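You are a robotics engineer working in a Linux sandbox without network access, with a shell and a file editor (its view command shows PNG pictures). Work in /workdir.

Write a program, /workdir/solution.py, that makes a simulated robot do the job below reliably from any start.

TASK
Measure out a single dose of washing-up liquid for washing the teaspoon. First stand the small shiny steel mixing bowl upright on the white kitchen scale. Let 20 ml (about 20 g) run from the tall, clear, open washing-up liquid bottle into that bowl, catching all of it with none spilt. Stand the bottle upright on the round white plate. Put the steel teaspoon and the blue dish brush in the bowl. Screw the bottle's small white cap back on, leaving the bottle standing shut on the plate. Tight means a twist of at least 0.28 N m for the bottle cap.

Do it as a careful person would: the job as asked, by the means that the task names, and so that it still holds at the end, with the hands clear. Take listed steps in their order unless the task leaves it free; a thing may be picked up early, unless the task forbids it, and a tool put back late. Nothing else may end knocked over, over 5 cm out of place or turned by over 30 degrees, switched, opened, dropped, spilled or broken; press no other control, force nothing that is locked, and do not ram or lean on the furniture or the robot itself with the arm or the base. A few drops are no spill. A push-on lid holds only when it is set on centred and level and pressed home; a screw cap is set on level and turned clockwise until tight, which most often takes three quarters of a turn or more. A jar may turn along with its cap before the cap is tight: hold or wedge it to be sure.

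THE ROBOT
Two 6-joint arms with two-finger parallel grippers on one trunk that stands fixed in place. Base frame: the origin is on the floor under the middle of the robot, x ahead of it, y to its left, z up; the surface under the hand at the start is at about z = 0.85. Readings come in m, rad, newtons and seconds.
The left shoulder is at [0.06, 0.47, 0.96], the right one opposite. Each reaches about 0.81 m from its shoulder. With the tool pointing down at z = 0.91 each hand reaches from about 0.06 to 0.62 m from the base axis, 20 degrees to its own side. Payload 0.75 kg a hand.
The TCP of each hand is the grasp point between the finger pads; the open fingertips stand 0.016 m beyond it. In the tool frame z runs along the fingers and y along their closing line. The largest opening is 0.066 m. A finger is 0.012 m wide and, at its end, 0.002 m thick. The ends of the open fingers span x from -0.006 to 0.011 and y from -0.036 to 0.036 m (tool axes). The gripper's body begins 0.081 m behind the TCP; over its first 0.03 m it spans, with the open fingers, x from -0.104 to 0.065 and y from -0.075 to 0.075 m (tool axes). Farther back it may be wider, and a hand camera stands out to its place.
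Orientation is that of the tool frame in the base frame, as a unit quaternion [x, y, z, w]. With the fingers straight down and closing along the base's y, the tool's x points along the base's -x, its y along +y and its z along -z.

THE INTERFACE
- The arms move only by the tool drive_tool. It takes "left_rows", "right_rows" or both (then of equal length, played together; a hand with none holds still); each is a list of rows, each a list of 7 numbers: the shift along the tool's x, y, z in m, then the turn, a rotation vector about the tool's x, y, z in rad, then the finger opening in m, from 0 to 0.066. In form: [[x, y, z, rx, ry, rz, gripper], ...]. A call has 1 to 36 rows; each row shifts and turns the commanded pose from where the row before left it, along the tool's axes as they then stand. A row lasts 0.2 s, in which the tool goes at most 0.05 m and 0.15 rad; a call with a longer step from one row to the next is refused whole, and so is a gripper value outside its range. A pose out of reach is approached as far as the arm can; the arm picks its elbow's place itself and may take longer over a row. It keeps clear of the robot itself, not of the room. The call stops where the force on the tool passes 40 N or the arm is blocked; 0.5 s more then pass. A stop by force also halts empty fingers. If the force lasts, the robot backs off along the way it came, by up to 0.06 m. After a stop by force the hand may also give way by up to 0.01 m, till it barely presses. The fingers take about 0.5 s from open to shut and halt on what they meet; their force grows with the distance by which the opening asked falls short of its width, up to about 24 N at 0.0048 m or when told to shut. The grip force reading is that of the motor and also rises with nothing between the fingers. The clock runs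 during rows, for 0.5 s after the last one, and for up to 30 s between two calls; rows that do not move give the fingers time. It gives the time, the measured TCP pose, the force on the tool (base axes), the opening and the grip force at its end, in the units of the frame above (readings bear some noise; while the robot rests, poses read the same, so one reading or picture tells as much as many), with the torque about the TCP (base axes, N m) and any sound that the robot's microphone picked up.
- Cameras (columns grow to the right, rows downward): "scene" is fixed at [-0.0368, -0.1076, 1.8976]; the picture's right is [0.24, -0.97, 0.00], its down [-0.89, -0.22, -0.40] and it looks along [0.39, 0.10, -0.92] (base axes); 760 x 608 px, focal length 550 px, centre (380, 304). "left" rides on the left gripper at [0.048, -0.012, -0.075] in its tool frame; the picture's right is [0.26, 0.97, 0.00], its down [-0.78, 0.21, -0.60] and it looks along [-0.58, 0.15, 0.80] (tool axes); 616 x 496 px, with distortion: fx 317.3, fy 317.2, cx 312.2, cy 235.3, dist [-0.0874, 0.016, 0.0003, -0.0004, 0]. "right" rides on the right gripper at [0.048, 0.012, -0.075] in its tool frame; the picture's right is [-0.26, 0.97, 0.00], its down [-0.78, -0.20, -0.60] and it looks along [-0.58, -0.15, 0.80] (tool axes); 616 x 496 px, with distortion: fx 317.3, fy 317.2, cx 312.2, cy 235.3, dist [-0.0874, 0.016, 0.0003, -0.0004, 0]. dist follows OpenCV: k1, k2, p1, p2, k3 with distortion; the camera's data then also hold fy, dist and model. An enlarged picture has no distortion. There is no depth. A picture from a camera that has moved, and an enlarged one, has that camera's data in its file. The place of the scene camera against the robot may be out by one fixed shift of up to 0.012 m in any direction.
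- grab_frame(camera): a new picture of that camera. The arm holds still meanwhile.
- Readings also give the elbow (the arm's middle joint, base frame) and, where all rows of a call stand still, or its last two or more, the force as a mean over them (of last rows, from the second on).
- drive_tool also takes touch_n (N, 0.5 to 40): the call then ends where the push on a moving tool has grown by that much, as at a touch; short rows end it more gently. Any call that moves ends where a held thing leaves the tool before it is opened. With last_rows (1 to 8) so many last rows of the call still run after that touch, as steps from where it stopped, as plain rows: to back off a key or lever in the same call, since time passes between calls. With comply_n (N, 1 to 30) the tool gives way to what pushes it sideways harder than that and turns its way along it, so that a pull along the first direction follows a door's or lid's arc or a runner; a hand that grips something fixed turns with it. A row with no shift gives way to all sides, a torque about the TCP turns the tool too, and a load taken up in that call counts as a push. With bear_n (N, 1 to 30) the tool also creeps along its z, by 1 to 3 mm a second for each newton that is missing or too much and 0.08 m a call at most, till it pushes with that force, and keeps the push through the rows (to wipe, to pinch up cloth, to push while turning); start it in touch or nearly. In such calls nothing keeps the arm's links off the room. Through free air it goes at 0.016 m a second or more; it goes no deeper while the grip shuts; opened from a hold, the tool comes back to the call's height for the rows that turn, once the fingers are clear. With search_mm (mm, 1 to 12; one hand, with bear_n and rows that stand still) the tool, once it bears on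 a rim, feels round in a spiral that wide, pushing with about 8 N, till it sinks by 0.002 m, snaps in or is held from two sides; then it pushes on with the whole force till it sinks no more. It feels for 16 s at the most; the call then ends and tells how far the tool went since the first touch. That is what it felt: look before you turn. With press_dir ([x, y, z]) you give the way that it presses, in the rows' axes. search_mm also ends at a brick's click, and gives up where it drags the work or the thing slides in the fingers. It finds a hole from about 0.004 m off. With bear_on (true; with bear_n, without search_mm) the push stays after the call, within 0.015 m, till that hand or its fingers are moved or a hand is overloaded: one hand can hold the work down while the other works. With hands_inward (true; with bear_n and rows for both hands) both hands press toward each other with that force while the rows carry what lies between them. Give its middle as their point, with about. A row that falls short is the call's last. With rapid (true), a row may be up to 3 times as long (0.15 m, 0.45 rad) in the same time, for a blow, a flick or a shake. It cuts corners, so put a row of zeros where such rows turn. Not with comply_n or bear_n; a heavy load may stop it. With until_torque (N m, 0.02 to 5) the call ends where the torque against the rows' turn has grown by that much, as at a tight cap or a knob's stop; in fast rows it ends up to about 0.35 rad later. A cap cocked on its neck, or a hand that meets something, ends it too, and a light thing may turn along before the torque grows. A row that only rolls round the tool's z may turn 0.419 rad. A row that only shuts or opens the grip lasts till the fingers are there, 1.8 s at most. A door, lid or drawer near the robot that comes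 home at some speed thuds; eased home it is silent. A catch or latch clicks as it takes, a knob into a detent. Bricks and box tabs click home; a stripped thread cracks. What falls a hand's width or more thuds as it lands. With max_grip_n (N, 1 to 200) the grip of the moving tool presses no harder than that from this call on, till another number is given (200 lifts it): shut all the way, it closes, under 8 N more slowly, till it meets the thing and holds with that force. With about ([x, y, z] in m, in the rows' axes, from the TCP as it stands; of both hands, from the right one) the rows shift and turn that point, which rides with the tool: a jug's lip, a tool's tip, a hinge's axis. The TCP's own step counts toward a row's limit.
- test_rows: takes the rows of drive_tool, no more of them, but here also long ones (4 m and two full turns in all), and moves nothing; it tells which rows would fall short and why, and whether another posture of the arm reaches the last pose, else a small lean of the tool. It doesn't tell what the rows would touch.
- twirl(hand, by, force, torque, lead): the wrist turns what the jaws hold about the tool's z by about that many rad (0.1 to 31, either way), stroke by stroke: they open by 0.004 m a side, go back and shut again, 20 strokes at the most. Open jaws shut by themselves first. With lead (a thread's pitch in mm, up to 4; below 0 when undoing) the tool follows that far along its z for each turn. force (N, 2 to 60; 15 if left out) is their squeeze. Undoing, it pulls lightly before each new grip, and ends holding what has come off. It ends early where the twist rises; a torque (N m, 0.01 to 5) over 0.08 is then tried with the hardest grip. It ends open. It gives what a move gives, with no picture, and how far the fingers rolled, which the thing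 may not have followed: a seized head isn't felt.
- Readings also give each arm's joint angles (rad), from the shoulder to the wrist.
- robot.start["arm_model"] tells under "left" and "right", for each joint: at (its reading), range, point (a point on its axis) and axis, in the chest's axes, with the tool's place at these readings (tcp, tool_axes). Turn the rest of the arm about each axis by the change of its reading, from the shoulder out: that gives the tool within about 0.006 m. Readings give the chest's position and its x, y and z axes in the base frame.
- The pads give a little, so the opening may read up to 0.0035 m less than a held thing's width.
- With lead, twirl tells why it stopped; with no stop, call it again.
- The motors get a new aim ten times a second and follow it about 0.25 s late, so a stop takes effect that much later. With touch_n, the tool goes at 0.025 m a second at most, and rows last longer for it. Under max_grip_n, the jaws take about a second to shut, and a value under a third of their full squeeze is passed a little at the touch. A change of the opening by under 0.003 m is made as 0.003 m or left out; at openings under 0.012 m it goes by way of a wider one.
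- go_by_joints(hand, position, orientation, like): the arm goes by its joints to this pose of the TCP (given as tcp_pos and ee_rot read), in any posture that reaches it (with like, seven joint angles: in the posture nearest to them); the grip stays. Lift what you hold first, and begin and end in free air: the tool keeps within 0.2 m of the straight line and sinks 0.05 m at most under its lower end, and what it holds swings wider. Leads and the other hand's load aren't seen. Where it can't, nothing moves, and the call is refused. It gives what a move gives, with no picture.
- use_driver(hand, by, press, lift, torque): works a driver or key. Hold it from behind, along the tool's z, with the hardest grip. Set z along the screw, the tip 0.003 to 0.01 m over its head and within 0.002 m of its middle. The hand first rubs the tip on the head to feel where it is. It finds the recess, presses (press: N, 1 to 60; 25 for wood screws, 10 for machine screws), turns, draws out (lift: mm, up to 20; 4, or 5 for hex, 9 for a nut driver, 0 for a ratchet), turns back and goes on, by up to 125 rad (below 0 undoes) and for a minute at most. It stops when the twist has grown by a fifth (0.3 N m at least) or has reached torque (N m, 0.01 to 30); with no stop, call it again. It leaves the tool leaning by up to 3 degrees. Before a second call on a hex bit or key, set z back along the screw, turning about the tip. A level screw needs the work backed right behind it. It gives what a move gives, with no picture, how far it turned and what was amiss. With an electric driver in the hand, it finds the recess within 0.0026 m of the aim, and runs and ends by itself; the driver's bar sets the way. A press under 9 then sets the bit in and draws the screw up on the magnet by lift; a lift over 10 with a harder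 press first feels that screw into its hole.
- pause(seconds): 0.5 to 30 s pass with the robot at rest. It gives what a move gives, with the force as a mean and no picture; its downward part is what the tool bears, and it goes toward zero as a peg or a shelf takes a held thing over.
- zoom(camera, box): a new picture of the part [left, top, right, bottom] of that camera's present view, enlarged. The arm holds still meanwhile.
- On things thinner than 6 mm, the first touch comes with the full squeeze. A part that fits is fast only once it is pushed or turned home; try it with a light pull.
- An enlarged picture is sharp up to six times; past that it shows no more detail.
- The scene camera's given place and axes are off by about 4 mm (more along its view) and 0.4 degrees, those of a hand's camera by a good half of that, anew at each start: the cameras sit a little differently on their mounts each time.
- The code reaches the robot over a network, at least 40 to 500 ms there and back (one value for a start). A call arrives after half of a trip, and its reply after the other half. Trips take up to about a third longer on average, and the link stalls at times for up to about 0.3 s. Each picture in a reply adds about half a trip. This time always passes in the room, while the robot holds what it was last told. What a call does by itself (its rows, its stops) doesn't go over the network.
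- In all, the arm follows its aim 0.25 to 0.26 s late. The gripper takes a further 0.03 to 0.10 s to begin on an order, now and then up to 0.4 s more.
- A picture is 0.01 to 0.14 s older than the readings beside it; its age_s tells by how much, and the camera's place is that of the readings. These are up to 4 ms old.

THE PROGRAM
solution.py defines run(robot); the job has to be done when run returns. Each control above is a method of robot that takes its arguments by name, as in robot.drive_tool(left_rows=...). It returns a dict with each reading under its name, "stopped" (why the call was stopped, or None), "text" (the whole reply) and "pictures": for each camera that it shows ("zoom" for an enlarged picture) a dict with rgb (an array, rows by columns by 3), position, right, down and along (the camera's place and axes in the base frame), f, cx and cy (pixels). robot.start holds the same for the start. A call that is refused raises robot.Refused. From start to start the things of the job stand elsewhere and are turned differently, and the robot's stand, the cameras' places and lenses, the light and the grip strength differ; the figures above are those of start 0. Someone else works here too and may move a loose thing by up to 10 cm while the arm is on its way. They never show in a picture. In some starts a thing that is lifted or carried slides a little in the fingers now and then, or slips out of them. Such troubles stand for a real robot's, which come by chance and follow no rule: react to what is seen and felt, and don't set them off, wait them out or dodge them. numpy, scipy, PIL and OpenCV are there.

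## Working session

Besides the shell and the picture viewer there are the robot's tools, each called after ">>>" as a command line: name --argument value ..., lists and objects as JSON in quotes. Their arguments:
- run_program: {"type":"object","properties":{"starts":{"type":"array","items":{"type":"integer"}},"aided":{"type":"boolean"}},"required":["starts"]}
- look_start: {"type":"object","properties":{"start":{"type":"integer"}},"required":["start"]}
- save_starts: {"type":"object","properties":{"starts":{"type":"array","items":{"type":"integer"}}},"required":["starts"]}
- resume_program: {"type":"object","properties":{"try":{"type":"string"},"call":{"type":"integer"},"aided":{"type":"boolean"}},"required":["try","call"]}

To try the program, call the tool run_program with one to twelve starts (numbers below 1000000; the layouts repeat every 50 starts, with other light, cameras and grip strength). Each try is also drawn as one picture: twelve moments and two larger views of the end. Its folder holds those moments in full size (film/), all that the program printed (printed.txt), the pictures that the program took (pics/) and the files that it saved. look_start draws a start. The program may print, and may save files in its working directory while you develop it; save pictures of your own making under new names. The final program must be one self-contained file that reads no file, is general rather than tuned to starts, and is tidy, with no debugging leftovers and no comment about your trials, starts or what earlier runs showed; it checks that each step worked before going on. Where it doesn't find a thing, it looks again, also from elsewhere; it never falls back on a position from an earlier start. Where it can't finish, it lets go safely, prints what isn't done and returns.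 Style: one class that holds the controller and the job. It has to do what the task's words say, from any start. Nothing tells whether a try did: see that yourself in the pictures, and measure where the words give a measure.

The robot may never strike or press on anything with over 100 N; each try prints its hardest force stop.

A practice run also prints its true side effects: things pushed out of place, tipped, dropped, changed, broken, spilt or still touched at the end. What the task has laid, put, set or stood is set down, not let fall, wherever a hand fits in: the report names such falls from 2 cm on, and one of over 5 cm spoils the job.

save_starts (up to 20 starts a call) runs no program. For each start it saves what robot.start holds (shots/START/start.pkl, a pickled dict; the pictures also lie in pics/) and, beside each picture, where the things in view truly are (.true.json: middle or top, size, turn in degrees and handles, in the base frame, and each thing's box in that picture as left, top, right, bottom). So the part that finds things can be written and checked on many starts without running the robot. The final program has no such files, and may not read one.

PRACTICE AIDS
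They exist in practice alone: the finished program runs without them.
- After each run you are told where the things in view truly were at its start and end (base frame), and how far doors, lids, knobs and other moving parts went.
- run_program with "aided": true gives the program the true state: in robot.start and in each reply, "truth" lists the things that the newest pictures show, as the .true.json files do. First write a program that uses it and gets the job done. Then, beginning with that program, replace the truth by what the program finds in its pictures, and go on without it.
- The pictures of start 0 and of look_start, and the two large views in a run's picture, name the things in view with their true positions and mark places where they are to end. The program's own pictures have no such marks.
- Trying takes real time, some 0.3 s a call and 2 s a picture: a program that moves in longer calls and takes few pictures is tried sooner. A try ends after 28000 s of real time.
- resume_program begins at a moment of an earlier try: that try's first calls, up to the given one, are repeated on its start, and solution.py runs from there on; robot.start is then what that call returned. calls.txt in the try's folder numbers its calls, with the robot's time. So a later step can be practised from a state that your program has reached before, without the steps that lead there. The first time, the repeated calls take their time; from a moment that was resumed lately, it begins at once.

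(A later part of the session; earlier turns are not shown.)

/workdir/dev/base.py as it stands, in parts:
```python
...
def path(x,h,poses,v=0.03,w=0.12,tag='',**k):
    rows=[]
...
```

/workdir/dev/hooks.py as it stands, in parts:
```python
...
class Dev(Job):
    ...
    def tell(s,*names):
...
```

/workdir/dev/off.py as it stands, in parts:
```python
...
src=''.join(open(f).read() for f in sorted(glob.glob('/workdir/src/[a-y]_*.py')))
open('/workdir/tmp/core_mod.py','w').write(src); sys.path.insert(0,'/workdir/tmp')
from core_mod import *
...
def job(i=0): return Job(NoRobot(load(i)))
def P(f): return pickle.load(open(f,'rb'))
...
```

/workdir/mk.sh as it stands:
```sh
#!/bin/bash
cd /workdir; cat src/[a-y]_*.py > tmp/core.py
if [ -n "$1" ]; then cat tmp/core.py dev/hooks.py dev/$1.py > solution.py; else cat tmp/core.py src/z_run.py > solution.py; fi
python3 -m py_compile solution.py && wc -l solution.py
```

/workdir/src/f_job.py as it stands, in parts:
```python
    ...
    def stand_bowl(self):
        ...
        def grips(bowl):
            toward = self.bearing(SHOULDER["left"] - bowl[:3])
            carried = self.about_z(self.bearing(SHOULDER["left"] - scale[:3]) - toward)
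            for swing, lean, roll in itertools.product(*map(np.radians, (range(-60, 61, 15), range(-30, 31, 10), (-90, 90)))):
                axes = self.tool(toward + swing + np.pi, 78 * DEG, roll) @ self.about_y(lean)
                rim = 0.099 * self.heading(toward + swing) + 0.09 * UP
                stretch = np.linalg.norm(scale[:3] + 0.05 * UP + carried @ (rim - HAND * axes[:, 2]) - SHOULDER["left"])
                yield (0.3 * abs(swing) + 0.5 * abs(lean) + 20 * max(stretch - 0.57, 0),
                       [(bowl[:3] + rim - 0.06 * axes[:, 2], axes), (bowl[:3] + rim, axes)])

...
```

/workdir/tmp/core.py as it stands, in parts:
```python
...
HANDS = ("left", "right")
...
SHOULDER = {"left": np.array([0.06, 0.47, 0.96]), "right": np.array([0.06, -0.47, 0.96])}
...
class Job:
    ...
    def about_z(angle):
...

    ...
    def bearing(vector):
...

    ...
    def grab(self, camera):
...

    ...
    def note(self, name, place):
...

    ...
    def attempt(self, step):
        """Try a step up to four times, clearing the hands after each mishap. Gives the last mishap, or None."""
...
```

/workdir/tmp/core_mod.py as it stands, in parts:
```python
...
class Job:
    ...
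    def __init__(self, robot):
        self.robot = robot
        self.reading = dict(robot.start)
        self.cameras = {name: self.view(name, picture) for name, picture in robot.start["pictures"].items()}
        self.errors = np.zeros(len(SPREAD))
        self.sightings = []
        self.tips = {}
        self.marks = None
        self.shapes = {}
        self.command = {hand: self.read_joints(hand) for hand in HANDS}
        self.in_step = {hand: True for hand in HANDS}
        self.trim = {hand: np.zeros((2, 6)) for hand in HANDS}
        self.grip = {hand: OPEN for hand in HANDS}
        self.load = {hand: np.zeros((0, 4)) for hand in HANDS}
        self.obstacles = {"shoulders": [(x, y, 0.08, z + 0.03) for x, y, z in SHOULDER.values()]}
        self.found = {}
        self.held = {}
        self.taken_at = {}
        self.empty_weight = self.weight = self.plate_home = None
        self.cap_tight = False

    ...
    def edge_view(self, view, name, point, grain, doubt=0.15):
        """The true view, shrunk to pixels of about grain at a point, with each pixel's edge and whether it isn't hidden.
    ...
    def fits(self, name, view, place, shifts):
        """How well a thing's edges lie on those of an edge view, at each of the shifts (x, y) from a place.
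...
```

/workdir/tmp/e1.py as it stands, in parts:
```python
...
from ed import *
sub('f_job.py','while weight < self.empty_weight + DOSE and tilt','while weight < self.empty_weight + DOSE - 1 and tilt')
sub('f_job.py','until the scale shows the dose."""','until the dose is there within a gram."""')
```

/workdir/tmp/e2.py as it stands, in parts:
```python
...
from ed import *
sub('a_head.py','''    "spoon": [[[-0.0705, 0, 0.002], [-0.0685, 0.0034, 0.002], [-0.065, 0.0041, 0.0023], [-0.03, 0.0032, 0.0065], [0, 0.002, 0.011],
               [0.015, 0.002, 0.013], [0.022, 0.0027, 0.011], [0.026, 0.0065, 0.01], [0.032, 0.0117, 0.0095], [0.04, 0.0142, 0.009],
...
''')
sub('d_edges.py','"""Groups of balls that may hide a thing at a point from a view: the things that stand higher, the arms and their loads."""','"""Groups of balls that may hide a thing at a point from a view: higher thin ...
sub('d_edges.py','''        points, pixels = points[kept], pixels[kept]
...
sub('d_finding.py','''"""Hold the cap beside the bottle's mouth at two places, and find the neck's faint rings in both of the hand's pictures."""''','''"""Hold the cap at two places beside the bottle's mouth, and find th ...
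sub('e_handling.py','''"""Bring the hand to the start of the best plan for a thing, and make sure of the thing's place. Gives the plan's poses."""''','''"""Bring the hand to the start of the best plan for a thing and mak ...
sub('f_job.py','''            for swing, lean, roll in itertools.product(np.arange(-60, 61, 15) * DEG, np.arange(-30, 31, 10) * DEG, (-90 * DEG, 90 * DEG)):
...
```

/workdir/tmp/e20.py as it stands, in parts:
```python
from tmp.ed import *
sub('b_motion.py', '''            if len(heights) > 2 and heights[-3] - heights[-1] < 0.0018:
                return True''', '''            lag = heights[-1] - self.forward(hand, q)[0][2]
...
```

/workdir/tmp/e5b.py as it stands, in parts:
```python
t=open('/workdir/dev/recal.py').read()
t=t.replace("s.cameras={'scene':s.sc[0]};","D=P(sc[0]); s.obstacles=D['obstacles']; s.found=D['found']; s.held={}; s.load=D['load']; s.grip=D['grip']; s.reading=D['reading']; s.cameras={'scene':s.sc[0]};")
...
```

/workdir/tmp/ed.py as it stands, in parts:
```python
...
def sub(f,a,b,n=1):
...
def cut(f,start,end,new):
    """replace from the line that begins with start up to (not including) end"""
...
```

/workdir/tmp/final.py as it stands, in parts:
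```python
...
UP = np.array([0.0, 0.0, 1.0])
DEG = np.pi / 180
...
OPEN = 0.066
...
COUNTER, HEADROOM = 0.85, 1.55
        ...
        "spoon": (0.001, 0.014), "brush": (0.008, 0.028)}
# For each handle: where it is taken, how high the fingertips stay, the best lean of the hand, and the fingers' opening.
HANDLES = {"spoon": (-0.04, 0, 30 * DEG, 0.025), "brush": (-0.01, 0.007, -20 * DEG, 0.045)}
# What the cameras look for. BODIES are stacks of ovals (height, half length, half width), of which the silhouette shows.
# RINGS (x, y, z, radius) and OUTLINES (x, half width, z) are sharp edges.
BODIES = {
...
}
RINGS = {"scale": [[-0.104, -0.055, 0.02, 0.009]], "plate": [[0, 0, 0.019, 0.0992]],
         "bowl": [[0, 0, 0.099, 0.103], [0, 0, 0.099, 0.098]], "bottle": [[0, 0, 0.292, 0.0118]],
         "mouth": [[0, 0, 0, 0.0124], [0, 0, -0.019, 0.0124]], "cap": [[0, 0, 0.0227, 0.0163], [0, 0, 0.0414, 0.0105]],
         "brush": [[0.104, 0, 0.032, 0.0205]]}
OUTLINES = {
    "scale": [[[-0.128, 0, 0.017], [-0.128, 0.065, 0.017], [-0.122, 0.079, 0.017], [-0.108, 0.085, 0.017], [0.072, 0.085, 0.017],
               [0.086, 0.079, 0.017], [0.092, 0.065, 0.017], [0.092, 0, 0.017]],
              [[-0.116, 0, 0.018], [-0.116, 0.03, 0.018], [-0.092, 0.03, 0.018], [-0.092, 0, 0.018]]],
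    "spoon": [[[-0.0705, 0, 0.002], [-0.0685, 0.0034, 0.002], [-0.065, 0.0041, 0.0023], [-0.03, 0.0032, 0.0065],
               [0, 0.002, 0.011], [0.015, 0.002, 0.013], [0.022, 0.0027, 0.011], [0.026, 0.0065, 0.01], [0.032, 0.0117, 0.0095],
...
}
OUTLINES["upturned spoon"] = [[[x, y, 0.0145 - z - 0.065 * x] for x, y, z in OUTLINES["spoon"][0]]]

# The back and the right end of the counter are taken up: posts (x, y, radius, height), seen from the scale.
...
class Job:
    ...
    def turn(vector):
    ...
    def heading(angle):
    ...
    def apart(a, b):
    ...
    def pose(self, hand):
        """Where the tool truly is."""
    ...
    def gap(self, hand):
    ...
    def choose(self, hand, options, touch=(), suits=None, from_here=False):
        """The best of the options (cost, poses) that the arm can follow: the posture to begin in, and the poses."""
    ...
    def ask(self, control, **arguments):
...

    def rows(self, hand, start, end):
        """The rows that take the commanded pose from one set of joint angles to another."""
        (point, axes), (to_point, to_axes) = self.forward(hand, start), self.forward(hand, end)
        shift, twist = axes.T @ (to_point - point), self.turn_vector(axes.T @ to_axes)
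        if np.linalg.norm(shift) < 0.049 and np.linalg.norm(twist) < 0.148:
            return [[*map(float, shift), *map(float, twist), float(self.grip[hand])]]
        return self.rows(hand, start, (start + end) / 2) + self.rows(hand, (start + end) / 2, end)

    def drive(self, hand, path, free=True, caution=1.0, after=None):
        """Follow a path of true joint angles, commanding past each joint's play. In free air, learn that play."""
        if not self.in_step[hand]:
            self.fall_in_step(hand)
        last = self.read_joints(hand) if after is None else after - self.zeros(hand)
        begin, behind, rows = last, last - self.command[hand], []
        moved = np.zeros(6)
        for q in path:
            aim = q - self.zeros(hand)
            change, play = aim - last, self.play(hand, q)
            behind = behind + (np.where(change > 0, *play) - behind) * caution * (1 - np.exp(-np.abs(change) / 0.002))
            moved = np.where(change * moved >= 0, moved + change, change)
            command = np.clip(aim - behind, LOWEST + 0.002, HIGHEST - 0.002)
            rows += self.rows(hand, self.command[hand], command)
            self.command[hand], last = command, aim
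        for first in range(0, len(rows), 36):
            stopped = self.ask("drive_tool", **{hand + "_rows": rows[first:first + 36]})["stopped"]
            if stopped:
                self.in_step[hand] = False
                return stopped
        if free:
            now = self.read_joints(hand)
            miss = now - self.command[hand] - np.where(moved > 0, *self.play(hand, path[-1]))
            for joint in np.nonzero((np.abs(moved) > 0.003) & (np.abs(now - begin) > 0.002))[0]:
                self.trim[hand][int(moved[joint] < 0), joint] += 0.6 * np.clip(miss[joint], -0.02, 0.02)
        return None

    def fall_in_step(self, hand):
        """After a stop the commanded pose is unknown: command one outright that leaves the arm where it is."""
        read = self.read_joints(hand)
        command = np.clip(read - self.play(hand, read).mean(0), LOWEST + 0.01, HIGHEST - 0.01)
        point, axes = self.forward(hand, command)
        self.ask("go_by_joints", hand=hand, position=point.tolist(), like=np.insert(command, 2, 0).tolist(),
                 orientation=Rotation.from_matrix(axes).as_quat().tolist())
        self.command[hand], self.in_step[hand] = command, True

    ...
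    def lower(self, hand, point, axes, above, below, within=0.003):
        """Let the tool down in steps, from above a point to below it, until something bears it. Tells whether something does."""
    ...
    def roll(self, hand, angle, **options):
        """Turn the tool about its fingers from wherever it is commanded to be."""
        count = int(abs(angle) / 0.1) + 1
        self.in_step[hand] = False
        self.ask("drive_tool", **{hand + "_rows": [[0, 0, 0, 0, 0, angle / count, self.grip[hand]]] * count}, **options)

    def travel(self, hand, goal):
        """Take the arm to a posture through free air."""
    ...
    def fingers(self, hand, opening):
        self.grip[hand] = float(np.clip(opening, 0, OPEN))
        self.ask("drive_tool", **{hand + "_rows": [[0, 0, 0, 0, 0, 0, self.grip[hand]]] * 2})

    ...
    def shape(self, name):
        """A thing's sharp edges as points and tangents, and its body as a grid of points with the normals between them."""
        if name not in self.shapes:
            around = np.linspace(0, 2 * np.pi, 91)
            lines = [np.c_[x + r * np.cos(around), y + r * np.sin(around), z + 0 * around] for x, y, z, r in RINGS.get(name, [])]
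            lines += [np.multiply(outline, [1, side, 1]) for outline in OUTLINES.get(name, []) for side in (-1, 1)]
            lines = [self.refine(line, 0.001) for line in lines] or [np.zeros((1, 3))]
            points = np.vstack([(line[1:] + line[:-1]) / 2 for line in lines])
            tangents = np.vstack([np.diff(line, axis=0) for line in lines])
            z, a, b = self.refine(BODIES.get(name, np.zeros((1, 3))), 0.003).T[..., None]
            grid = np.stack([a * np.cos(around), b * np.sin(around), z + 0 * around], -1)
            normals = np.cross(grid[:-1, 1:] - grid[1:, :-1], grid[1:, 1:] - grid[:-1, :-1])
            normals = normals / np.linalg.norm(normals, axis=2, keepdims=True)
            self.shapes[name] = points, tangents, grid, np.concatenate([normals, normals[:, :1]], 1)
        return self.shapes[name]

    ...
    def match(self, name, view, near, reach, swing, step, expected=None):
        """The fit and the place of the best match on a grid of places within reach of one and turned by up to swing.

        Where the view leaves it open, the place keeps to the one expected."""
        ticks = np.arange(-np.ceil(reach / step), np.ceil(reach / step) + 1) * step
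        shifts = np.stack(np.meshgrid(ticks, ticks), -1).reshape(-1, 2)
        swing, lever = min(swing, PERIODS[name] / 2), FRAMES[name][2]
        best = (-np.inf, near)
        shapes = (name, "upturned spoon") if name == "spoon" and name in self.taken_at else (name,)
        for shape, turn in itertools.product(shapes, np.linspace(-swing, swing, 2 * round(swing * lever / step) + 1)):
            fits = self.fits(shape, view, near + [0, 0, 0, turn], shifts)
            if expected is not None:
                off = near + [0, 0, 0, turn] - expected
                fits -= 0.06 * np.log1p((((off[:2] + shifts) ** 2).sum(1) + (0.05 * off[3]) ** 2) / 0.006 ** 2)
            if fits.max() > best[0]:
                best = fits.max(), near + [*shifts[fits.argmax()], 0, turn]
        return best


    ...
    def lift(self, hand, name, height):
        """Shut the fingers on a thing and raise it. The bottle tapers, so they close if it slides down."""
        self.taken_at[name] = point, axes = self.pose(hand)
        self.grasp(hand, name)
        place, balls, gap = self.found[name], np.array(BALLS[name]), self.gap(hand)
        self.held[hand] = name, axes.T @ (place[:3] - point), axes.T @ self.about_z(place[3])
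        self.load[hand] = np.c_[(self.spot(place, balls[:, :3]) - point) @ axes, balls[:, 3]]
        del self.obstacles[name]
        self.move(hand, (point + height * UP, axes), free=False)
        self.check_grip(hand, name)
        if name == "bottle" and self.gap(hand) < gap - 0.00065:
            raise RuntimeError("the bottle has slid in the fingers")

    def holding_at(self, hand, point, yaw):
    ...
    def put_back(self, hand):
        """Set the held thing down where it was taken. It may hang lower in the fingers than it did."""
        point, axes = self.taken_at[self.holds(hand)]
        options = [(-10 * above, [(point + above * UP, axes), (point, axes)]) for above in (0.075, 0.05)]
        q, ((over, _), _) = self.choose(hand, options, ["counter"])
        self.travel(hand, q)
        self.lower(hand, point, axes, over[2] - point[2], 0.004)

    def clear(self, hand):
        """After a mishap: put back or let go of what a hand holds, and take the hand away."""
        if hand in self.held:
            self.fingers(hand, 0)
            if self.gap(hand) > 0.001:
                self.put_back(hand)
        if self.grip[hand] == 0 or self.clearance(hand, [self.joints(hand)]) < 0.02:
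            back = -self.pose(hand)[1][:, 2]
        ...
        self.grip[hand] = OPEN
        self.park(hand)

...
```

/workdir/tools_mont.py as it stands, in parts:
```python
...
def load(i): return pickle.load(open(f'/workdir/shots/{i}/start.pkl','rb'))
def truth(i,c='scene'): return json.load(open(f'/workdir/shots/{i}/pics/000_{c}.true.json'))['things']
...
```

```bash
cd /workdir && for d in runs/0[23][0-9]_start* runs/04[0-5]_start*; do [ -f $d/log.txt ] || continue; awk '/STEP stand_bowl/{f=1} /STEP prepare/{f=0} f' $d/log.txt | awk -v d=${d#runs/} '/fingers 0 l/{g=1} /fingers 0\.[0-9]* l/{if(g){exit}} g&&/gap/{for(i=1;i<=NF;i++) if($i=="gap") {s=s sprintf("%.1f ",$(i+1)*1000); if($(i+1)<0.008) bad=1}} END{if(g) print (bad?"BAD":"ok"), d, s}'; done > tmp/bowlgaps.txt; grep -c . tmp/bowlgaps.txt; grep BAD tmp/bowlgaps.txt
```

```text
101
BAD 021_start13 10.4 10.4 2.6 2.6 2.6 2.6 2.6 2.6 2.6 2.9 
BAD 022_start11 4.5 3.4 3.4 3.4 3.4 3.4 3.4 3.4 3.4 3.4 3.4 
BAD 023_start21 10.2 2.9 2.9 2.9 2.9 2.9 2.9 3.2 3.2 3.5 3.5 3.5 
BAD 024_start24 10.5 10.3 3.0 3.0 3.0 3.0 3.0 3.2 3.5 3.5 3.5 3.5 3.5 
BAD 025_start56 10.5 3.8 4.2 4.6 4.6 4.9 4.9 5.3 5.6 5.9 6.3 6.3 
BAD 025_start81 10.1 10.1 2.4 2.8 2.4 2.8 2.8 2.8 3.2 3.2 3.2 
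BAD 026_start109 11.7 11.7 4.0 4.2 4.2 4.2 4.4 4.4 4.6 4.6 4.6 
BAD 026_start110 4.4 3.7 3.7 3.7 3.7 3.7 3.7 
BAD 026_start113 10.4 3.6 3.2 3.2 3.2 3.2 3.2 3.2 3.6 3.6 3.6 3.6 
BAD 029_start115 10.3 14.4 2.9 3.1 3.1 3.1 3.4 3.4 3.6 3.6 3.6 
BAD 036_start138 10.4 17.2 3.2 3.2 3.2 3.2 3.2 3.2 3.2 3.2 3.2 3.2 3.2 3.2 3.2 3.2 3.2 3.2 3.2 3.2 3.2 3.2 3.2 3.2 3.2 3.2 3.6 3.6 3.6 3.6 3.6 
BAD 038_start156 10.4 10.4 3.0 3.0 3.2 3.2 3.4 3.4 3.5 3.6 3.6 
BAD 038_start183 10.5 10.5 2.5 2.5 2.5 2.7 2.7 3.0 3.0 3.2 3.2 
```

```bash
cd /workdir && sed -n 205,218p runs/047_start223/log.txt | cut -c1-200; echo; for d in runs/03[0-9]_start* runs/04[0-7]_start*; do [ -f $d/log.txt ] || continue; awk '/STEP dose/{f=1} /STEP stand_bottle/{f=0} f' $d/log.txt | awk '/fingers 0 r/{for(i=1;i<=NF;i++) if($i=="gap") a=$(i+1); n=1; next} n&&/gap/{for(i=1;i<=NF;i++) if($i=="gap"&&a>0.034) printf "%.1f\n",($(i+1)-a)*1000; n=0}'; done | sort -n | uniq -c | tr '\n' ';'; cat tmp/ed.py; ./py - <<'EOF'
import pickle
d=pickle.load(open('/workdir/runs/047_start224/v081_scene.pkl','rb')); print(d['truth'].get('steel mixing bowl'))
EOF
```

```text
[231 378.5 r677]   drive 1 l p [ 0.2906 -0.0212  0.8721] err [-0.8 -0.6  0.8] [-0.1 -0.2  0. ] q [ 1.31  0.67  1.29 -0.58  1.13 -1.55] F [1.8, -3.2, 6.0] T [0.29, 0.12, 0.15] gap 0.0248 0
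[232 379.5 r678]   drive 1 l p [ 0.2905 -0.0212  0.8695] err [-0.9 -0.6  1. ] [-0.2 -0.1  0.2] q [ 1.31  0.68  1.29 -0.58  1.12 -1.55] F [1.5, -3.4, 5.4] T [0.27, 0.12, 0.19] gap 0.0248 0
[233 380.4 r679]   drive 1 l p [ 0.2904 -0.0216  0.8665] err [-0.9 -1.1  0.7] [-0.3 -0.1  0.2] q [ 1.31  0.68  1.29 -0.58  1.11 -1.54] F [1.3, -3.0, 5.5] T [0.26, 0.1, 0.21] gap 0.0248 0
[234 381.4 r680]   drive 1 l p [ 0.29   -0.0211  0.864 ] err [-1.2 -0.6  0.9] [-0.2 -0.4  0.1] q [ 1.32  0.68  1.3  -0.59  1.11 -1.54] F [0.7, -3.5, 6.9] T [0.31, 0.1, 0.23] gap 0.0251 0
[235 382.3 r681]   drive 1 l p [ 0.2901 -0.0212  0.864 ] err [-1.  -0.8  3.7] [-0.2 -0.4  0.1] q [ 1.32  0.68  1.3  -0.59  1.11 -1.54] F [-1.8, 2.2, 8.5] T [0.4, 0.11, 0.21] gap 0.0254 1
[236 383.2 r681]   drive 1 l p [ 0.2901 -0.0215  0.8639] err [-0.9 -1.1  6.3] [-0.2 -0.7  0.1] q [ 1.32  0.68  1.3  -0.59  1.11 -1.53] F [-2.1, 2.3, 11.8] T [0.5, 0.09, 0.21] gap 0.0260 2
[237 384.2 r682]    call drive_tool {} stopped: stopped in row 1 (left hand): the force on the tool passed its limit at 40 N (the readings are from  | stops so far: 1, the hardest at 40 N
[237 384.2 r682]   fingers 0 l p [ 0.2903 -0.0206  0.8638]  q [ 1.32  0.68  1.3  -0.59  1.11 -1.54] F [-1.1, 8.2, -1.1] T [-0.23, 0.02, -0.22] gap 0.0074 24
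[238 386.0 r684]   drive 5 l p [ 0.2941 -0.0203  0.9315] err [ 4.   1.2 12.7] [-0.  -1.6  0.2] q [ 1.32  0.6   1.22 -0.58  1.24 -1.61] F [2.0, 0.3, -7.3] T [-0.26, -0.11, -0.15] gap 0.0074 24
[238 386.0 r684]   choose cost 2.55 best 2.39 9419 q [ 0.63  0.42  1.18 -0.14  1.34 -2.49] room 0.018 0.5s
[239 391.1 r689]   drive 19 l p [0.4904 0.184  1.0232] err [-3.4 -2.4 14.6] [ 0.1 -1.2 -0.1] q [ 0.64  0.4   1.16 -0.15  1.36 -2.48] F [19.0, -13.4, 3.5] T [-0.15, -0.31, -0.04] gap 0.0074 24
[240 391.1 r691] LOCATE bowl scene fit 0.64 OK [ 0.5671  0.1719  0.868  -0.004 ] moved 0.0 off [-4.9 -5.1]  v240_scene.pkl 1.6s
[241 394.3 r694]   drive 10 l p [0.5193 0.1683 0.9642] err [-0.4 -2.9 20.5] [-1.2 -0.9  0.4] q [ 0.63  0.54  1.13 -0.13  1.24 -2.47] F [-14.7, 9.0, -2.1] T [0.26, 0.34, 0.02] gap 0.0074 24
[242 395.3 r695]   drive 1 l p [0.5193 0.1701 0.9531] err [-0.1 -0.5  9.1] [-0.7 -0.8 -0. ] q [ 0.63  0.55  1.16 -0.14  1.22 -2.47] F [1.2, -2.6, 6.2] T [0.13, 0.31, 0.07] gap 0.0074 24

      1 -1.0;      2 -0.8;      1 -0.3;     46 0.0;import sys
def sub(f,a,b,n=1):
    p='/workdir/src/'+f; t=open(p).read()
    assert t.count(a)>=1,('missing',f,a)
    assert n==0 or t.count(a)==n,('count',t.count(a),f,a)
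    open(p,'w').write(t.replace(a,b))
def cut(f,start,end,new):
    """replace from the line that begins with start up to (not including) end"""
    p='/workdir/src/'+f; t=open(p).read()
    assert t.count(start)==1,('count',t.count(start),f,start)
    i=t.index(start); j=t.index(end,i+1) if end else len(t)
    open(p,'w').write(t[:i]+new+t[j:])
{'name': 'steel mixing bowl', 'centre': [0.607, 0.191, 0.909], 'size': [0.208, 0.205, 0.1], 'yaw': -81.0, 'tilt': 18, 'foot_top_z': [0.825, 0.993]}
```

```bash
cd /workdir && grep -A1 "call drive_tool {} stopped" runs/0[234]*_start*/log.txt | grep " fingers " | cut -c1-110; cat > tmp/p48.py <<'EOF'
import sys; sys.path.insert(0,'/workdir/tmp')
from ed import *
# stops are noted wherever rows are played
sub('b_motion.py','''    def rows(self, hand, start, end):
''','''    def send(self, hand, rows, **options):
        """Play rows with one hand. Gives the reason if they were stopped, which leaves the commanded pose unknown."""
        stopped = self.ask("drive_tool", **{hand + "_rows": rows}, **options)["stopped"]
        self.in_step[hand] &= not stopped
        return stopped

    def rows(self, hand, start, end):
''')
sub('b_motion.py','''            stopped = self.ask("drive_tool", **{hand + "_rows": rows[first:first + 36]})["stopped"]
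            if stopped:
                self.in_step[hand] = False
                return stopped
''','''            stopped = self.send(hand, rows[first:first + 36])
            if stopped:
                return stopped
''')
sub('b_motion.py','''"""After a stop the commanded pose is unknown: command one outright that leaves the arm where it is."""''','''"""Make the commanded pose known again: command one outright that leaves the arm where it is."""''')
sub('b_motion.py','''        self.ask("drive_tool", **{hand + "_rows": [[0, 0, 0, 0, 0, angle / count, self.grip[hand]]] * count}, **options)''','''        self.send(hand, [[0, 0, 0, 0, 0, angle / count, self.grip[hand]]] * count, **options)''')
sub('b_motion.py','''        self.ask("drive_tool", **{hand + "_rows": [[0, 0, 0, 0, 0, 0, self.grip[hand]]] * 2})''','''        self.send(hand, [[0, 0, 0, 0, 0, 0, self.grip[hand]]] * 2)''')
# slides
sub('a_head.py','''# For each handle:''','''# The change of that gap which tells that it has slid in the fingers.
SLID = {"bowl": 0.003, "bottle": 0.00065}
# For each handle:''')
sub('e_handling.py','''"""Shut the fingers on a thing and raise it. The bottle tapers, so they close if it slides down."""''','''"""Shut the fingers on a thing, raise it, and make sure that it has come along."""''')
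sub('e_handling.py','''        if name == "bottle" and self.gap(hand) < gap - 0.00065:
            raise RuntimeError("the bottle has slid in the fingers")
''','''        if abs(self.gap(hand) - gap) > SLID.get(name, OPEN):
            raise RuntimeError(f"the {name} has slid in the fingers")
''')
cut('e_handling.py','''        options = [(-10 * above''','''
    def clear(''','''        if self.apart(self.pose(hand)[0], point) > 0.015:
            options = [(-10 * above, [(point + above * UP, axes), (point, axes)]) for above in (0.075, 0.05)]
            self.travel(hand, self.choose(hand, options, ["counter"])[0])
        self.lower(hand, point, axes, self.pose(hand)[0][2] - point[2], 0.004)
''')
# leaning bowl
cut('a_head.py','''RINGS = {''','''OUTLINES = {''','''RINGS = {"scale": [[-0.104, -0.055, 0.02, 0.009, 0]], "plate": [[0, 0, 0.019, 0.0992, 0]],
         "bowl": [[0, 0, 0.099, 0.103, 0], [0, 0, 0.099, 0.098, 0]], "bottle": [[0, 0, 0.292, 0.0118, 0]],
         "mouth": [[0, 0, 0, 0.0124, 0], [0, 0, -0.019, 0.0124, 0]], "cap": [[0, 0, 0.0227, 0.0163, 0], [0, 0, 0.0414, 0.0105, 0]],
         "brush": [[0.104, 0, 0.032, 0.0205, 0]]}
''')
sub('a_head.py','''# RINGS (x, y, z, radius) and OUTLINES''','''# RINGS (x, y, z, radius, lean to the left) and OUTLINES''')
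sub('a_head.py','''OUTLINES["upturned spoon"] = [[[x, y, 0.0145 - z - 0.065 * x] for x, y, z in OUTLINES["spoon"][0]]]
''','''# After a slip, the spoon may lie upturned and the bowl may lean on the scale's edge.
LEANING = {f"bowl leaning by {lean:.2f}": [[0, 0, 0.099 * np.cos(lean) + 0.045 * np.sin(lean), radius, lean]
                                           for radius in (0.103, 0.098)] for lean in np.arange(6, 22, 3) * DEG}
SLIPPED = {"spoon": ["upturned spoon"], "bowl": list(LEANING)}
OUTLINES["upturned spoon"] = [[[x, y, 0.0145 - z - 0.065 * x] for x, y, z in OUTLINES["spoon"][0]]]
RINGS.update(LEANING)
''')
sub('d_edges.py','''            lines = [np.c_[x + r * np.cos(around), y + r * np.sin(around), z + 0 * around] for x, y, z, r in RINGS.get(name, [])]
''','''            circle = np.array([self.heading(angle) for angle in around])
            lines = [middle + radius * circle @ self.turn([lean, 0, 0]) for *middle, radius, lean in RINGS.get(name, [])]
''')
sub('d_edges.py','''        shapes = (name, "upturned spoon") if name == "spoon" and name in self.taken_at else (name,)
''','''        shapes = [name] + (SLIPPED.get(name, []) if name in self.taken_at and near[2] == COUNTER else [])
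''')
EOF
./py tmp/p48.py && cat src/[a-z]_*.py > tmp/final.py; ./py tmp/lint.py; sed -n 1,40p dev/off.py
```

```text
runs/024_start21/log.txt-[263 399.4 r1245]   fingers 0 l p [ 0.3347 -0.0484  0.8666]  q [ 0.98  0.82  0.98  0.
runs/026_start105/log.txt-[273 421.2 r1393]   fingers 0 l p [0.3803 0.0328 0.8642]  q [0.83 0.65 1.3  0.33 1.0
runs/029_start134/log.txt-[255 467.0 r1004]   fingers 0 l p [0.3901 0.0194 0.8662]  q [0.86 0.54 1.54 0.41 0.6
runs/029_start151/log.txt-[262 400.7 r928]   fingers 0 l p [ 0.362  -0.0621  0.8693]  q [ 0.97  0.82  0.98  0.
runs/038_start159/log.txt-[230 361.5 r783]   fingers 0 l p [0.3215 0.113  0.866 ]  q [0.82 0.31 1.88 0.4  0.74
runs/038_start174/log.txt-[253 422.4 r883]   fingers 0 l p [ 0.3694 -0.0126  0.8666]  q [ 1.06  0.79  1.   -0.
runs/038_start186/log.txt-[240 366.0 r839]   fingers 0 l p [ 0.3065 -0.0932  0.8689]  q [ 1.    0.87  0.94  0.
runs/046_start200/log.txt-[228 352.8 r777]   fingers 0 l p [0.313  0.0965 0.868 ]  q [0.79 0.32 1.91 0.69 0.72
runs/046_start214/log.txt-[285 428.3 r902]   fingers 0 l p [ 0.3538 -0.0241  0.8675]  q [ 0.99  0.8   0.97  0.
runs/047_start223/log.txt-[237 384.2 r682]   fingers 0 l p [ 0.2903 -0.0206  0.8638]  q [ 1.32  0.68  1.3  -0.
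131 70 1 1723
78 131 "mouth": [[0, 0, 0, 0.0124, 0], [0, 0, -0.019, 0.0124, 0]], "cap": [[0, 0, 0.0227, 0.0163,
"""offline helpers: a Job without a robot"""
import sys,glob,pickle,numpy as np,cv2,os,time
sys.path.insert(0,'/workdir')
from tools_mont import load,truth,mont
src=''.join(open(f).read() for f in sorted(glob.glob('/workdir/src/[a-y]_*.py')))
open('/workdir/tmp/core_mod.py','w').write(src); sys.path.insert(0,'/workdir/tmp')
from core_mod import *
np.set_printoptions(precision=4, suppress=True, linewidth=220)
class NoRobot:
    class Refused(Exception): pass
    def __init__(s,start): s.start=start
def job(i=0): return Job(NoRobot(load(i)))
def P(f): return pickle.load(open(f,'rb'))
def show(im,name='m'): cv2.imwrite('/workdir/tmp/%s.png'%name,np.ascontiguousarray(im[...,::-1] if im.ndim==3 else im))
```

```bash
cd /workdir && cat > tmp/p49.py <<'EOF'
import sys; sys.path.insert(0,'/workdir/tmp')
from ed import *
cut('a_head.py','''RINGS = {''','''OUTLINES = {''','''RINGS = {"scale": [[-0.104, -0.055, 0.02, 0.009, 0]], "plate": [[0, 0, 0.019, 0.0992, 0]],
         "bowl": [[0, 0, 0.099, 0.103, 0], [0, 0, 0.099, 0.098, 0]], "bottle": [[0, 0, 0.292, 0.0118, 0]],
         "mouth": [[0, 0, 0, 0.0124, 0], [0, 0, -0.019, 0.0124, 0]], "brush": [[0.104, 0, 0.032, 0.0205, 0]],
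         "cap": [[0, 0, 0.0227, 0.0163, 0], [0, 0, 0.0414, 0.0105, 0]]}
''')
EOF
./py tmp/p49.py; cat > tmp/lean.py <<'EOF'
import sys; sys.path.insert(0,'/workdir/dev')
from off import *
import core_mod as C
d=P('runs/047_start224/v081_scene.pkl'); j=job(0)
for k in('errors','found','obstacles','held','load','grip'): setattr(j,k,d[k])
j.reading.update(d['reading']); v=d['view']
near=np.array([0.6025,0.1946,0.85,0]); c=near[:3]+0.1*UP
rough,sharp=(j.edge_view(v,'bowl',c,g,0.15) for g in (0.0015,0.0006))
t=np.arange(-0.02,0.0201,0.0005); sh=np.stack(np.meshgrid(t,t),-1).reshape(-1,2)
for s in ['bowl']+list(C.LEANING):
    out=[]
    for yaw in range(-45,46,15):
        f=j.fits(s,sharp,near+[0,0,0,yaw*DEG],sh); out.append('%.2f'%f.max())
    f=j.fits(s,sharp,near,sh)
    print(s,out,near[:2]+sh[f.argmax()])
EOF
./py tmp/lean.py
```

```text
bowl ['0.33', '0.33', '0.33', '0.33', '0.33', '0.33', '0.33'] [0.6025 0.1986]
bowl leaning by 0.10 ['0.35', '0.36', '0.37', '0.37', '0.39', '0.37', '0.36'] [0.6025 0.1966]
bowl leaning by 0.16 ['0.36', '0.36', '0.39', '0.39', '0.38', '0.36', '0.35'] [0.6025 0.2011]
bowl leaning by 0.21 ['0.37', '0.38', '0.47', '0.44', '0.43', '0.38', '0.33'] [0.6025 0.2026]
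bowl leaning by 0.26 ['0.34', '0.41', '0.51', '0.55', '0.45', '0.39', '0.35'] [0.6025 0.2011]
bowl leaning by 0.31 ['0.32', '0.36', '0.45', '0.76', '0.46', '0.38', '0.33'] [0.602  0.1991]
bowl leaning by 0.37 ['0.30', '0.35', '0.40', '0.57', '0.43', '0.35', '0.32'] [0.602  0.1971]
```

```bash
cd /workdir && cat dev/x16.py dev/x15.py; cat > dev/x18.py <<'EOF'
def run(robot):
    s=Dev(robot,'047_start224/state_survey'); s.ncall=78
    s.in_step={h:False for h in HANDS}; s.grip['left']=0.0418
    s.taken_at['bowl']=s.pose('left'); s.note('bowl',np.array([0.563,0.066,0.868,0.3]))
    s.skip=0; print(s.attempt(s.stand_bowl)); s.grab('scene'); s.tell('bowl'); print(s.truth['steel mixing bowl'],s.notes)
EOF
./mk.sh x18
```

```text
def run(robot):
    Dev(robot,'038_start183/state_put_brush_in').do()
class Probe(Dev):
    def search(s,name,camera,strip=None):
        if name==s.blind and camera=='scene': s.log('BLIND',name); return 0,np.array([0.4,0.45,COUNTER,0])
        return super().search(name,camera,strip)
    def do(s):
        s.note_truth(s.robot.start); b=s.truth[NAMES['bottle']]['centre']
        s.blind={0.023:None,-0.082:'bottle',-0.098:'bottle',-0.192:'scale',-0.086:'plate'}[round(b[1],3)]
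        print(s.blind,s.attempt(s.survey),{n:s.off(n,p) for n,p in s.found.items() if n in('bottle','plate')},len(s.sightings),' '.join(s.notes)[:200])
def run(robot):
    Probe(robot).do()
1816 solution.py
```

>>> resume_program --try "047_start224" --call 78 --aided true

```text
start 224: the program ran to its end; ended at 222 s after 65 calls; force stops 0; side effects: none; picture: runs/052_start224/film.png
truly, at the start (base frame, m): steel mixing bowl middle [0.51, 0.28, 0.9], turned -90.0 degrees; kitchen scale pan top [0.568, 0.07, 0.868], turned -90.0 degrees; washing-up liquid bottle middle [0.593, -0.101, 0.997], turned 143.0 degrees; side plate middle [0.394, -0.283, 0.86], turned -18.0 degrees; teaspoon middle [0.341, -0.024, 0.857], turned -154.0 degrees; dish brush middle [0.331, 0.161, 0.87], turned -94.0 degrees; wire brush middle [0.595, 0.419, 0.87], turned -86.0 degrees; faceted glass middle [0.62, -0.61, 0.895], turned -90.0 degrees
truly, at the end (base frame, m): steel mixing bowl middle [0.558, 0.046, 0.918], turned -80.0 degrees; kitchen scale pan top [0.568, 0.07, 0.868], turned -90.0 degrees; washing-up liquid bottle middle [0.593, -0.101, 0.997], turned 143.0 degrees; side plate middle [0.394, -0.283, 0.86], turned -18.0 degrees; teaspoon middle [0.341, -0.024, 0.857], turned -154.0 degrees; dish brush middle [0.331, 0.161, 0.87], turned -94.0 degrees
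truly, parts that move: kitchen scale tare button slides from 0 (shut) to 2 (open) mm: -0 at the start, -0 to -0 on the way, -0 at the end; left hot plate heat dial turns from 210 (shut) to 0 (open) degrees: 210 at the start, 210 to 210 on the way, 210 at the end
None
{'name': 'steel mixing bowl', 'centre': [0.558, 0.046, 0.918], 'size': [0.208, 0.205, 0.1], 'yaw': -80.0, 'tilt': 0, 'foot_top_z': [0.868, 0.968]} ['stand_bowl@92:the bowl has slid in the fingers']
```

```bash
cd /workdir && grep -v "^ \|^Trace\|^Runtime\|^$" runs/052_start224/log.txt | sed 's/ q \[.*gap/ gap/' | cut -c1-150
```

```text
[78 139.5 r0] ==== STEP stand_bowl
[79 139.5 r1] LOCATE bowl scene fit 0.10 LOW [0.5486 0.0696 0.868  0.3   ] moved 14.8 off [ -58.4 -121.4]  v079_scene.pkl 0.8s
[79 139.5 r1] SEARCH bowl scene None
[81 139.5 r4] LOCATE bowl scene fit 0.78 OK [ 0.6021  0.199   0.85   -0.    ] moved 0.7 off [-4.9  8. ]  v081_scene.pkl 1.6s
[82 139.5 r6] LOCATE scale scene fit 0.76 OK [ 0.5629  0.0659  0.85   -0.005 ] moved 1.0 off [-5.1 -4.1]  v082_scene.pkl 1.5s
[82 139.5 r6]   choose cost 0.00 best 0.00 126 q [ 0.46  0.33  1.34  0.    1.26 -1.57] room 0.018 0.0s
[84 148.0 r17]   drive 23 l p [0.5032 0.2501 0.9966] err [ 0.8  1.2 -2.1] [-0.1  0.2 -0.3] gap 0.0498 0
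[86 149.2 r20] LOCATE bowl left fit 0.58 OK [ 0.6033  0.2019  0.85   -0.    ] moved 3.1 off [-3.7 10.9]  v086_left.pkl 0.1s
[87 151.4 r24]   drive 6 l p [0.5134 0.2458 0.9418] err [-1.3 -0.3  1.8] [-0.1 -0.1 -0.1] gap 0.0498 0
[88 152.3 r25]   drive 1 l p [0.5134 0.2457 0.937 ] err [-1.2 -0.2 -2.5] [ 0.1  0.3 -0.1] gap 0.0498 0
[89 153.1 r27]   drive 1 l p [0.5128 0.2458 0.937 ] err [-2.7  0.3 -2.4] [ 0.1  0.4 -0. ] gap 0.0498 0
[90 154.0 r28]   drive 1 l p [0.5137 0.2451 0.9403] err [-1.8 -0.4  0.5] [0.1 0.3 0. ] gap 0.0498 0
[91 155.7 r31]   fingers 0 l p [0.5157 0.2449 0.9428]  gap 0.0061 30
[92 157.4 r32]   drive 5 l p [0.5132 0.2469 0.9879] err [-0.6  1.8 -7.4] [0.7 0.8 0.3] gap 0.0030 30
[92 157.4 r32] MISHAP stand_bowl Traceback (most recent call last):
[93 158.4 r33]   fingers 0 l p [0.513  0.2466 0.989 ]  gap 0.0030 30
[94 159.3 r34]   drive 1 l p [0.5141 0.2459 0.9852] err [ 0.3  0.8 -3.8] [0.4 0.3 0.1] gap 0.0032 30
[95 160.2 r35]   drive 1 l p [0.5132 0.246  0.9844] err [-0.7  0.9 -4.4] [0.5 0.4 0.1] gap 0.0032 30
[96 161.0 r35]   drive 1 l p [0.5134 0.2451 0.9857] err [-0.8 -0.2 -3.5] [ 0.3  0.4 -0.4] gap 0.0032 30
[97 161.9 r36]   drive 1 l p [0.5138 0.2447 0.9865] err [-0.5 -0.5 -2.4] [ 0.2  0.2 -0.3] gap 0.0032 30
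[98 162.8 r37]   drive 1 l p [0.514  0.2452 0.9846] err [-0.3  0.4  1.8] [ 0.  -0.1  0.5] gap 0.0032 30
[99 163.7 r37]   drive 1 l p [0.5137 0.2449 0.9824] err [-0.6  0.1  2.5] [-0.1 -0.1  0.6] gap 0.0032 30
[100 164.5 r38]   drive 1 l p [0.5134 0.2451 0.9774] err [-0.8  0.2  0.4] [-0.2 -0.2  0.6] gap 0.0032 30
[101 165.4 r39]   drive 1 l p [0.5139 0.2448 0.9763] err [-0.3 -0.1  2.2] [-0.2 -0.3  0.5] gap 0.0032 30
[102 166.3 r39]   drive 1 l p [0.5139 0.2453 0.9729] err [-0.3  0.4  1.7] [-0.3 -0.4  0.5] gap 0.0032 30
[103 167.1 r40]   drive 1 l p [0.5143 0.2453 0.9722] err [0.2 0.4 3.9] [-0.2 -0.3  0.5] gap 0.0030 30
[104 168.0 r41]   drive 1 l p [0.5148 0.2454 0.9701] err [0.7 0.5 4.7] [-0.4 -0.5  0.7] gap 0.0032 30
[105 168.9 r42]   drive 1 l p [0.5154 0.2458 0.9682] err [1.4 0.8 5.7] [-0.4 -0.6  0.7] gap 0.0032 30
[106 169.8 r43]   drive 1 l p [0.5146 0.2463 0.9648] err [0.6 1.3 5.3] [-0.4 -0.5  0.8] gap 0.0034 30
[107 170.6 r44]   drive 1 l p [0.5149 0.2464 0.9625] err [0.9 1.4 5.9] [-0.4 -0.5  0.9] gap 0.0035 30
[108 171.5 r44]   drive 1 l p [0.5157 0.2462 0.9596] err [1.8 1.2 5.9] [-0.4 -0.5  1. ] gap 0.0037 30
[109 172.4 r45]   drive 1 l p [0.5153 0.2469 0.9569] err [1.4 1.9 6.1] [-0.3 -0.6  0.9] gap 0.0038 30
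[110 173.2 r46]   drive 1 l p [0.5156 0.2469 0.9554] err [1.8 1.9 7.5] [-0.3 -0.6  1. ] gap 0.0040 30
[111 174.1 r47]   drive 1 l p [0.516  0.2472 0.9534] err [2.2 2.2 8.4] [-0.3 -0.7  1.1] gap 0.0042 30
[112 175.0 r48]   drive 1 l p [0.5161 0.2478 0.9509] err [2.3 2.7 8.8] [-0.4 -0.8  1.1] gap 0.0043 30
[113 175.8 r49]   drive 1 l p [0.5168 0.2475 0.9487] err [3.1 2.4 9.5] [-0.4 -0.9  1. ] gap 0.0045 30
[114 176.7 r50]   drive 1 l p [0.5172 0.2472 0.9471] err [ 3.4  2.1 10.9] [-0.6 -1.2  1. ] gap 0.0046 30
[115 178.0 r52]   fingers 0.0346 l p [0.5143 0.2462 0.9379]  gap 0.0347 0
[116 180.3 r55]   drive 8 l p [0.4962 0.2538 1.0187] err [-1.2 -0.7 -2.1] [-0.   0.1 -0.2] gap 0.0347 0
[117 185.4 r64]   drive 22 l p [0.2029 0.6289 1.1599] err [ 2.9 -1.1 -0.1] [ 0.1 -0.1 -0.7] gap 0.0658 0
[117 185.4 r64] ==== STEP stand_bowl
[118 185.4 r65] LOCATE bowl scene fit 0.69 OK [0.5985 0.2047 0.85   0.0181] moved 10.8 off [-4.5  6.7]  v118_scene.pkl 1.6s
[119 185.4 r66] LOCATE scale scene fit 0.76 OK [ 0.5629  0.0659  0.85   -0.005 ] moved 0.0 off [-5.1 -4.1]  v119_scene.pkl 1.0s
[119 185.4 r66]   choose cost 0.00 best 0.00 126 q [ 0.46  0.31  1.37  0.    1.25 -1.57] room 0.018 0.0s
[120 191.6 r76]   drive 22 l p [0.4979 0.2546 0.9999] err [-0.6  0.6  1.2] [-0.1  0.  -0.1] gap 0.0498 0
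[122 192.8 r79] LOCATE bowl left fit 0.60 OK [0.599  0.2071 0.85   0.0181] moved 2.4 off [-4.   9.1]  v122_left.pkl 0.1s
[123 195.0 r83]   drive 6 l p [0.5104 0.2534 0.9411] err [0.2 2.5 1.1] [-0.1 -0.2  0.3] gap 0.0498 0
[124 195.9 r84]   drive 1 l p [0.5097 0.2514 0.938 ] err [-0.9  1.1 -1.4] [0.2 0.3 0.1] gap 0.0498 0
[125 196.8 r86]   drive 1 l p [0.5108 0.2504 0.9399] err [-0.2 -0.3  0.8] [0.  0.2 0.1] gap 0.0498 0
[126 198.2 r87]   fingers 0 l p [0.5117 0.2497 0.9414]  gap 0.0058 30
[127 199.9 r89]   drive 5 l p [0.5092 0.251  0.9901] err [-1.6  0.6 -4.8] [ 0.5  0.5 -0.3] gap 0.0030 30
[127 199.9 r89]   choose cost 0.00 best 0.00 39 q [ 0.45  0.37  1.31 -0.    1.27 -1.58] room 0.026 0.0s
[128 202.6 r91]   drive 10 l p [0.4727 0.1094 0.9904] err [-1.9  0.2 -2.5] [ 0.4  0.6 -0.2] gap 0.0030 30
[129 203.7 r92]   drive 2 l p [0.474  0.1094 0.9804] err [-0.6  0.1  4.6] [ 0.1 -0.1  0.3] gap 0.0030 30
[130 204.6 r93]   drive 1 l p [0.4749 0.1096 0.9782] err [-0.   0.1  2.7] [-0.3 -0.7  0.1] gap 0.0030 30
[131 205.5 r94]   drive 1 l p [0.476  0.1095 0.9768] err [0.8 0.4 1.4] [-0.2 -0.2 -0.1] gap 0.0030 30
[132 206.4 r95]   drive 1 l p [0.4761 0.1097 0.9761] err [1.  0.6 3.4] [-0.2 -0.3 -0.1] gap 0.0030 30
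[133 207.3 r96]   drive 1 l p [0.4759 0.1096 0.9741] err [0.9 0.5 4. ] [-0.3 -0.5 -0.1] gap 0.0032 30
[134 208.1 r97]   drive 1 l p [0.4759 0.1095 0.9739] err [0.9 0.4 6.5] [-0.4 -0.6 -0.1] gap 0.0032 30
[135 209.0 r97]   drive 1 l p [0.4756 0.1098 0.9712] err [0.7 0.6 6.4] [-0.5 -0.7 -0.2] gap 0.0035 30
[136 209.9 r98]   drive 1 l p [0.4762 0.1095 0.9696] err [1.4 0.2 7.5] [-0.5 -0.8 -0.2] gap 0.0035 30
[137 210.7 r99]   drive 1 l p [0.4762 0.1094 0.9669] err [1.5 0.1 7.4] [-0.7 -1.  -0.2] gap 0.0038 30
[138 211.6 r100]   drive 1 l p [0.4762 0.1095 0.966 ] err [1.5 0.2 9.1] [-0.6 -1.  -0.4] gap 0.0040 30
[139 213.3 r101]   fingers 0.039 l p [0.4762 0.1095 0.9659]  gap 0.0390 0
[140 215.2 r102]   drive 6 l p [0.4654 0.1149 1.0232] err [ 0.1  0.  -1.5] [-0.2 -0.   0.1] gap 0.0390 0
[141 221.3 r105]   drive 27 l p [0.2003 0.6309 1.1603] err [0.3 0.9 0.3] [ 0.4 -0.2  0. ] gap 0.0390 0
[142 221.3 r106] LOCATE bowl scene fit 0.39 ok [0.553  0.0469 0.868  0.012 ] moved 21.8 off [-5.   0.9]  v142_scene.pkl 1.0s
[142 221.3 r106] SAVED stand_bowl at call 142
[143 221.3 r107]    TRUTH [('bowl', [[0.558, 0.046, 0.918], -80.0, 0], True)]
```

```bash
cd /workdir && cat > tmp/p50.py <<'EOF'
import sys; sys.path.insert(0,'/workdir/tmp')
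from ed import *
sub('f_job.py','''            carried = self.about_z(self.bearing(SHOULDER["left"] - scale[:3]) - toward)
''','''            carried = self.about_z(self.bearing(SHOULDER["left"] - scale[:3]) - toward)
            leans_on_scale = self.apart(bowl, scale) < 0.165
''')
sub('f_job.py','''self.heading(toward + swing) + 0.09 * UP''','''self.heading(toward + swing) + (0.078 if leans_on_scale else 0.09) * UP''')
EOF
./py tmp/p50.py; ./mk.sh x18
```

```text
1817 solution.py
```

>>> resume_program --try "047_start224" --call 78 --aided true

```text
start 224: the program ran to its end; ended at 175 s after 25 calls; force stops 0; side effects: none; picture: runs/053_start224/film.png
truly, at the start (base frame, m): steel mixing bowl middle [0.51, 0.28, 0.9], turned -90.0 degrees; kitchen scale pan top [0.568, 0.07, 0.868], turned -90.0 degrees; washing-up liquid bottle middle [0.593, -0.101, 0.997], turned 143.0 degrees; side plate middle [0.394, -0.283, 0.86], turned -18.0 degrees; teaspoon middle [0.341, -0.024, 0.857], turned -154.0 degrees; dish brush middle [0.331, 0.161, 0.87], turned -94.0 degrees; wire brush middle [0.595, 0.419, 0.87], turned -86.0 degrees; faceted glass middle [0.62, -0.61, 0.895], turned -90.0 degrees
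truly, at the end (base frame, m): steel mixing bowl middle [0.562, 0.046, 0.918], turned -81.0 degrees; kitchen scale pan top [0.568, 0.07, 0.868], turned -90.0 degrees; washing-up liquid bottle middle [0.593, -0.101, 0.997], turned 143.0 degrees; side plate middle [0.394, -0.283, 0.86], turned -18.0 degrees; teaspoon middle [0.341, -0.024, 0.857], turned -154.0 degrees; dish brush middle [0.331, 0.161, 0.87], turned -94.0 degrees
truly, parts that move: kitchen scale tare button slides from 0 (shut) to 2 (open) mm: -0 at the start, -0 to -0 on the way, -0 at the end; left hot plate heat dial turns from 210 (shut) to 0 (open) degrees: 210 at the start, 210 to 210 on the way, 210 at the end
None
{'name': 'steel mixing bowl', 'centre': [0.562, 0.046, 0.918], 'size': [0.208, 0.205, 0.1], 'yaw': -81.0, 'tilt': 0, 'foot_top_z': [0.868, 0.968]} []
```

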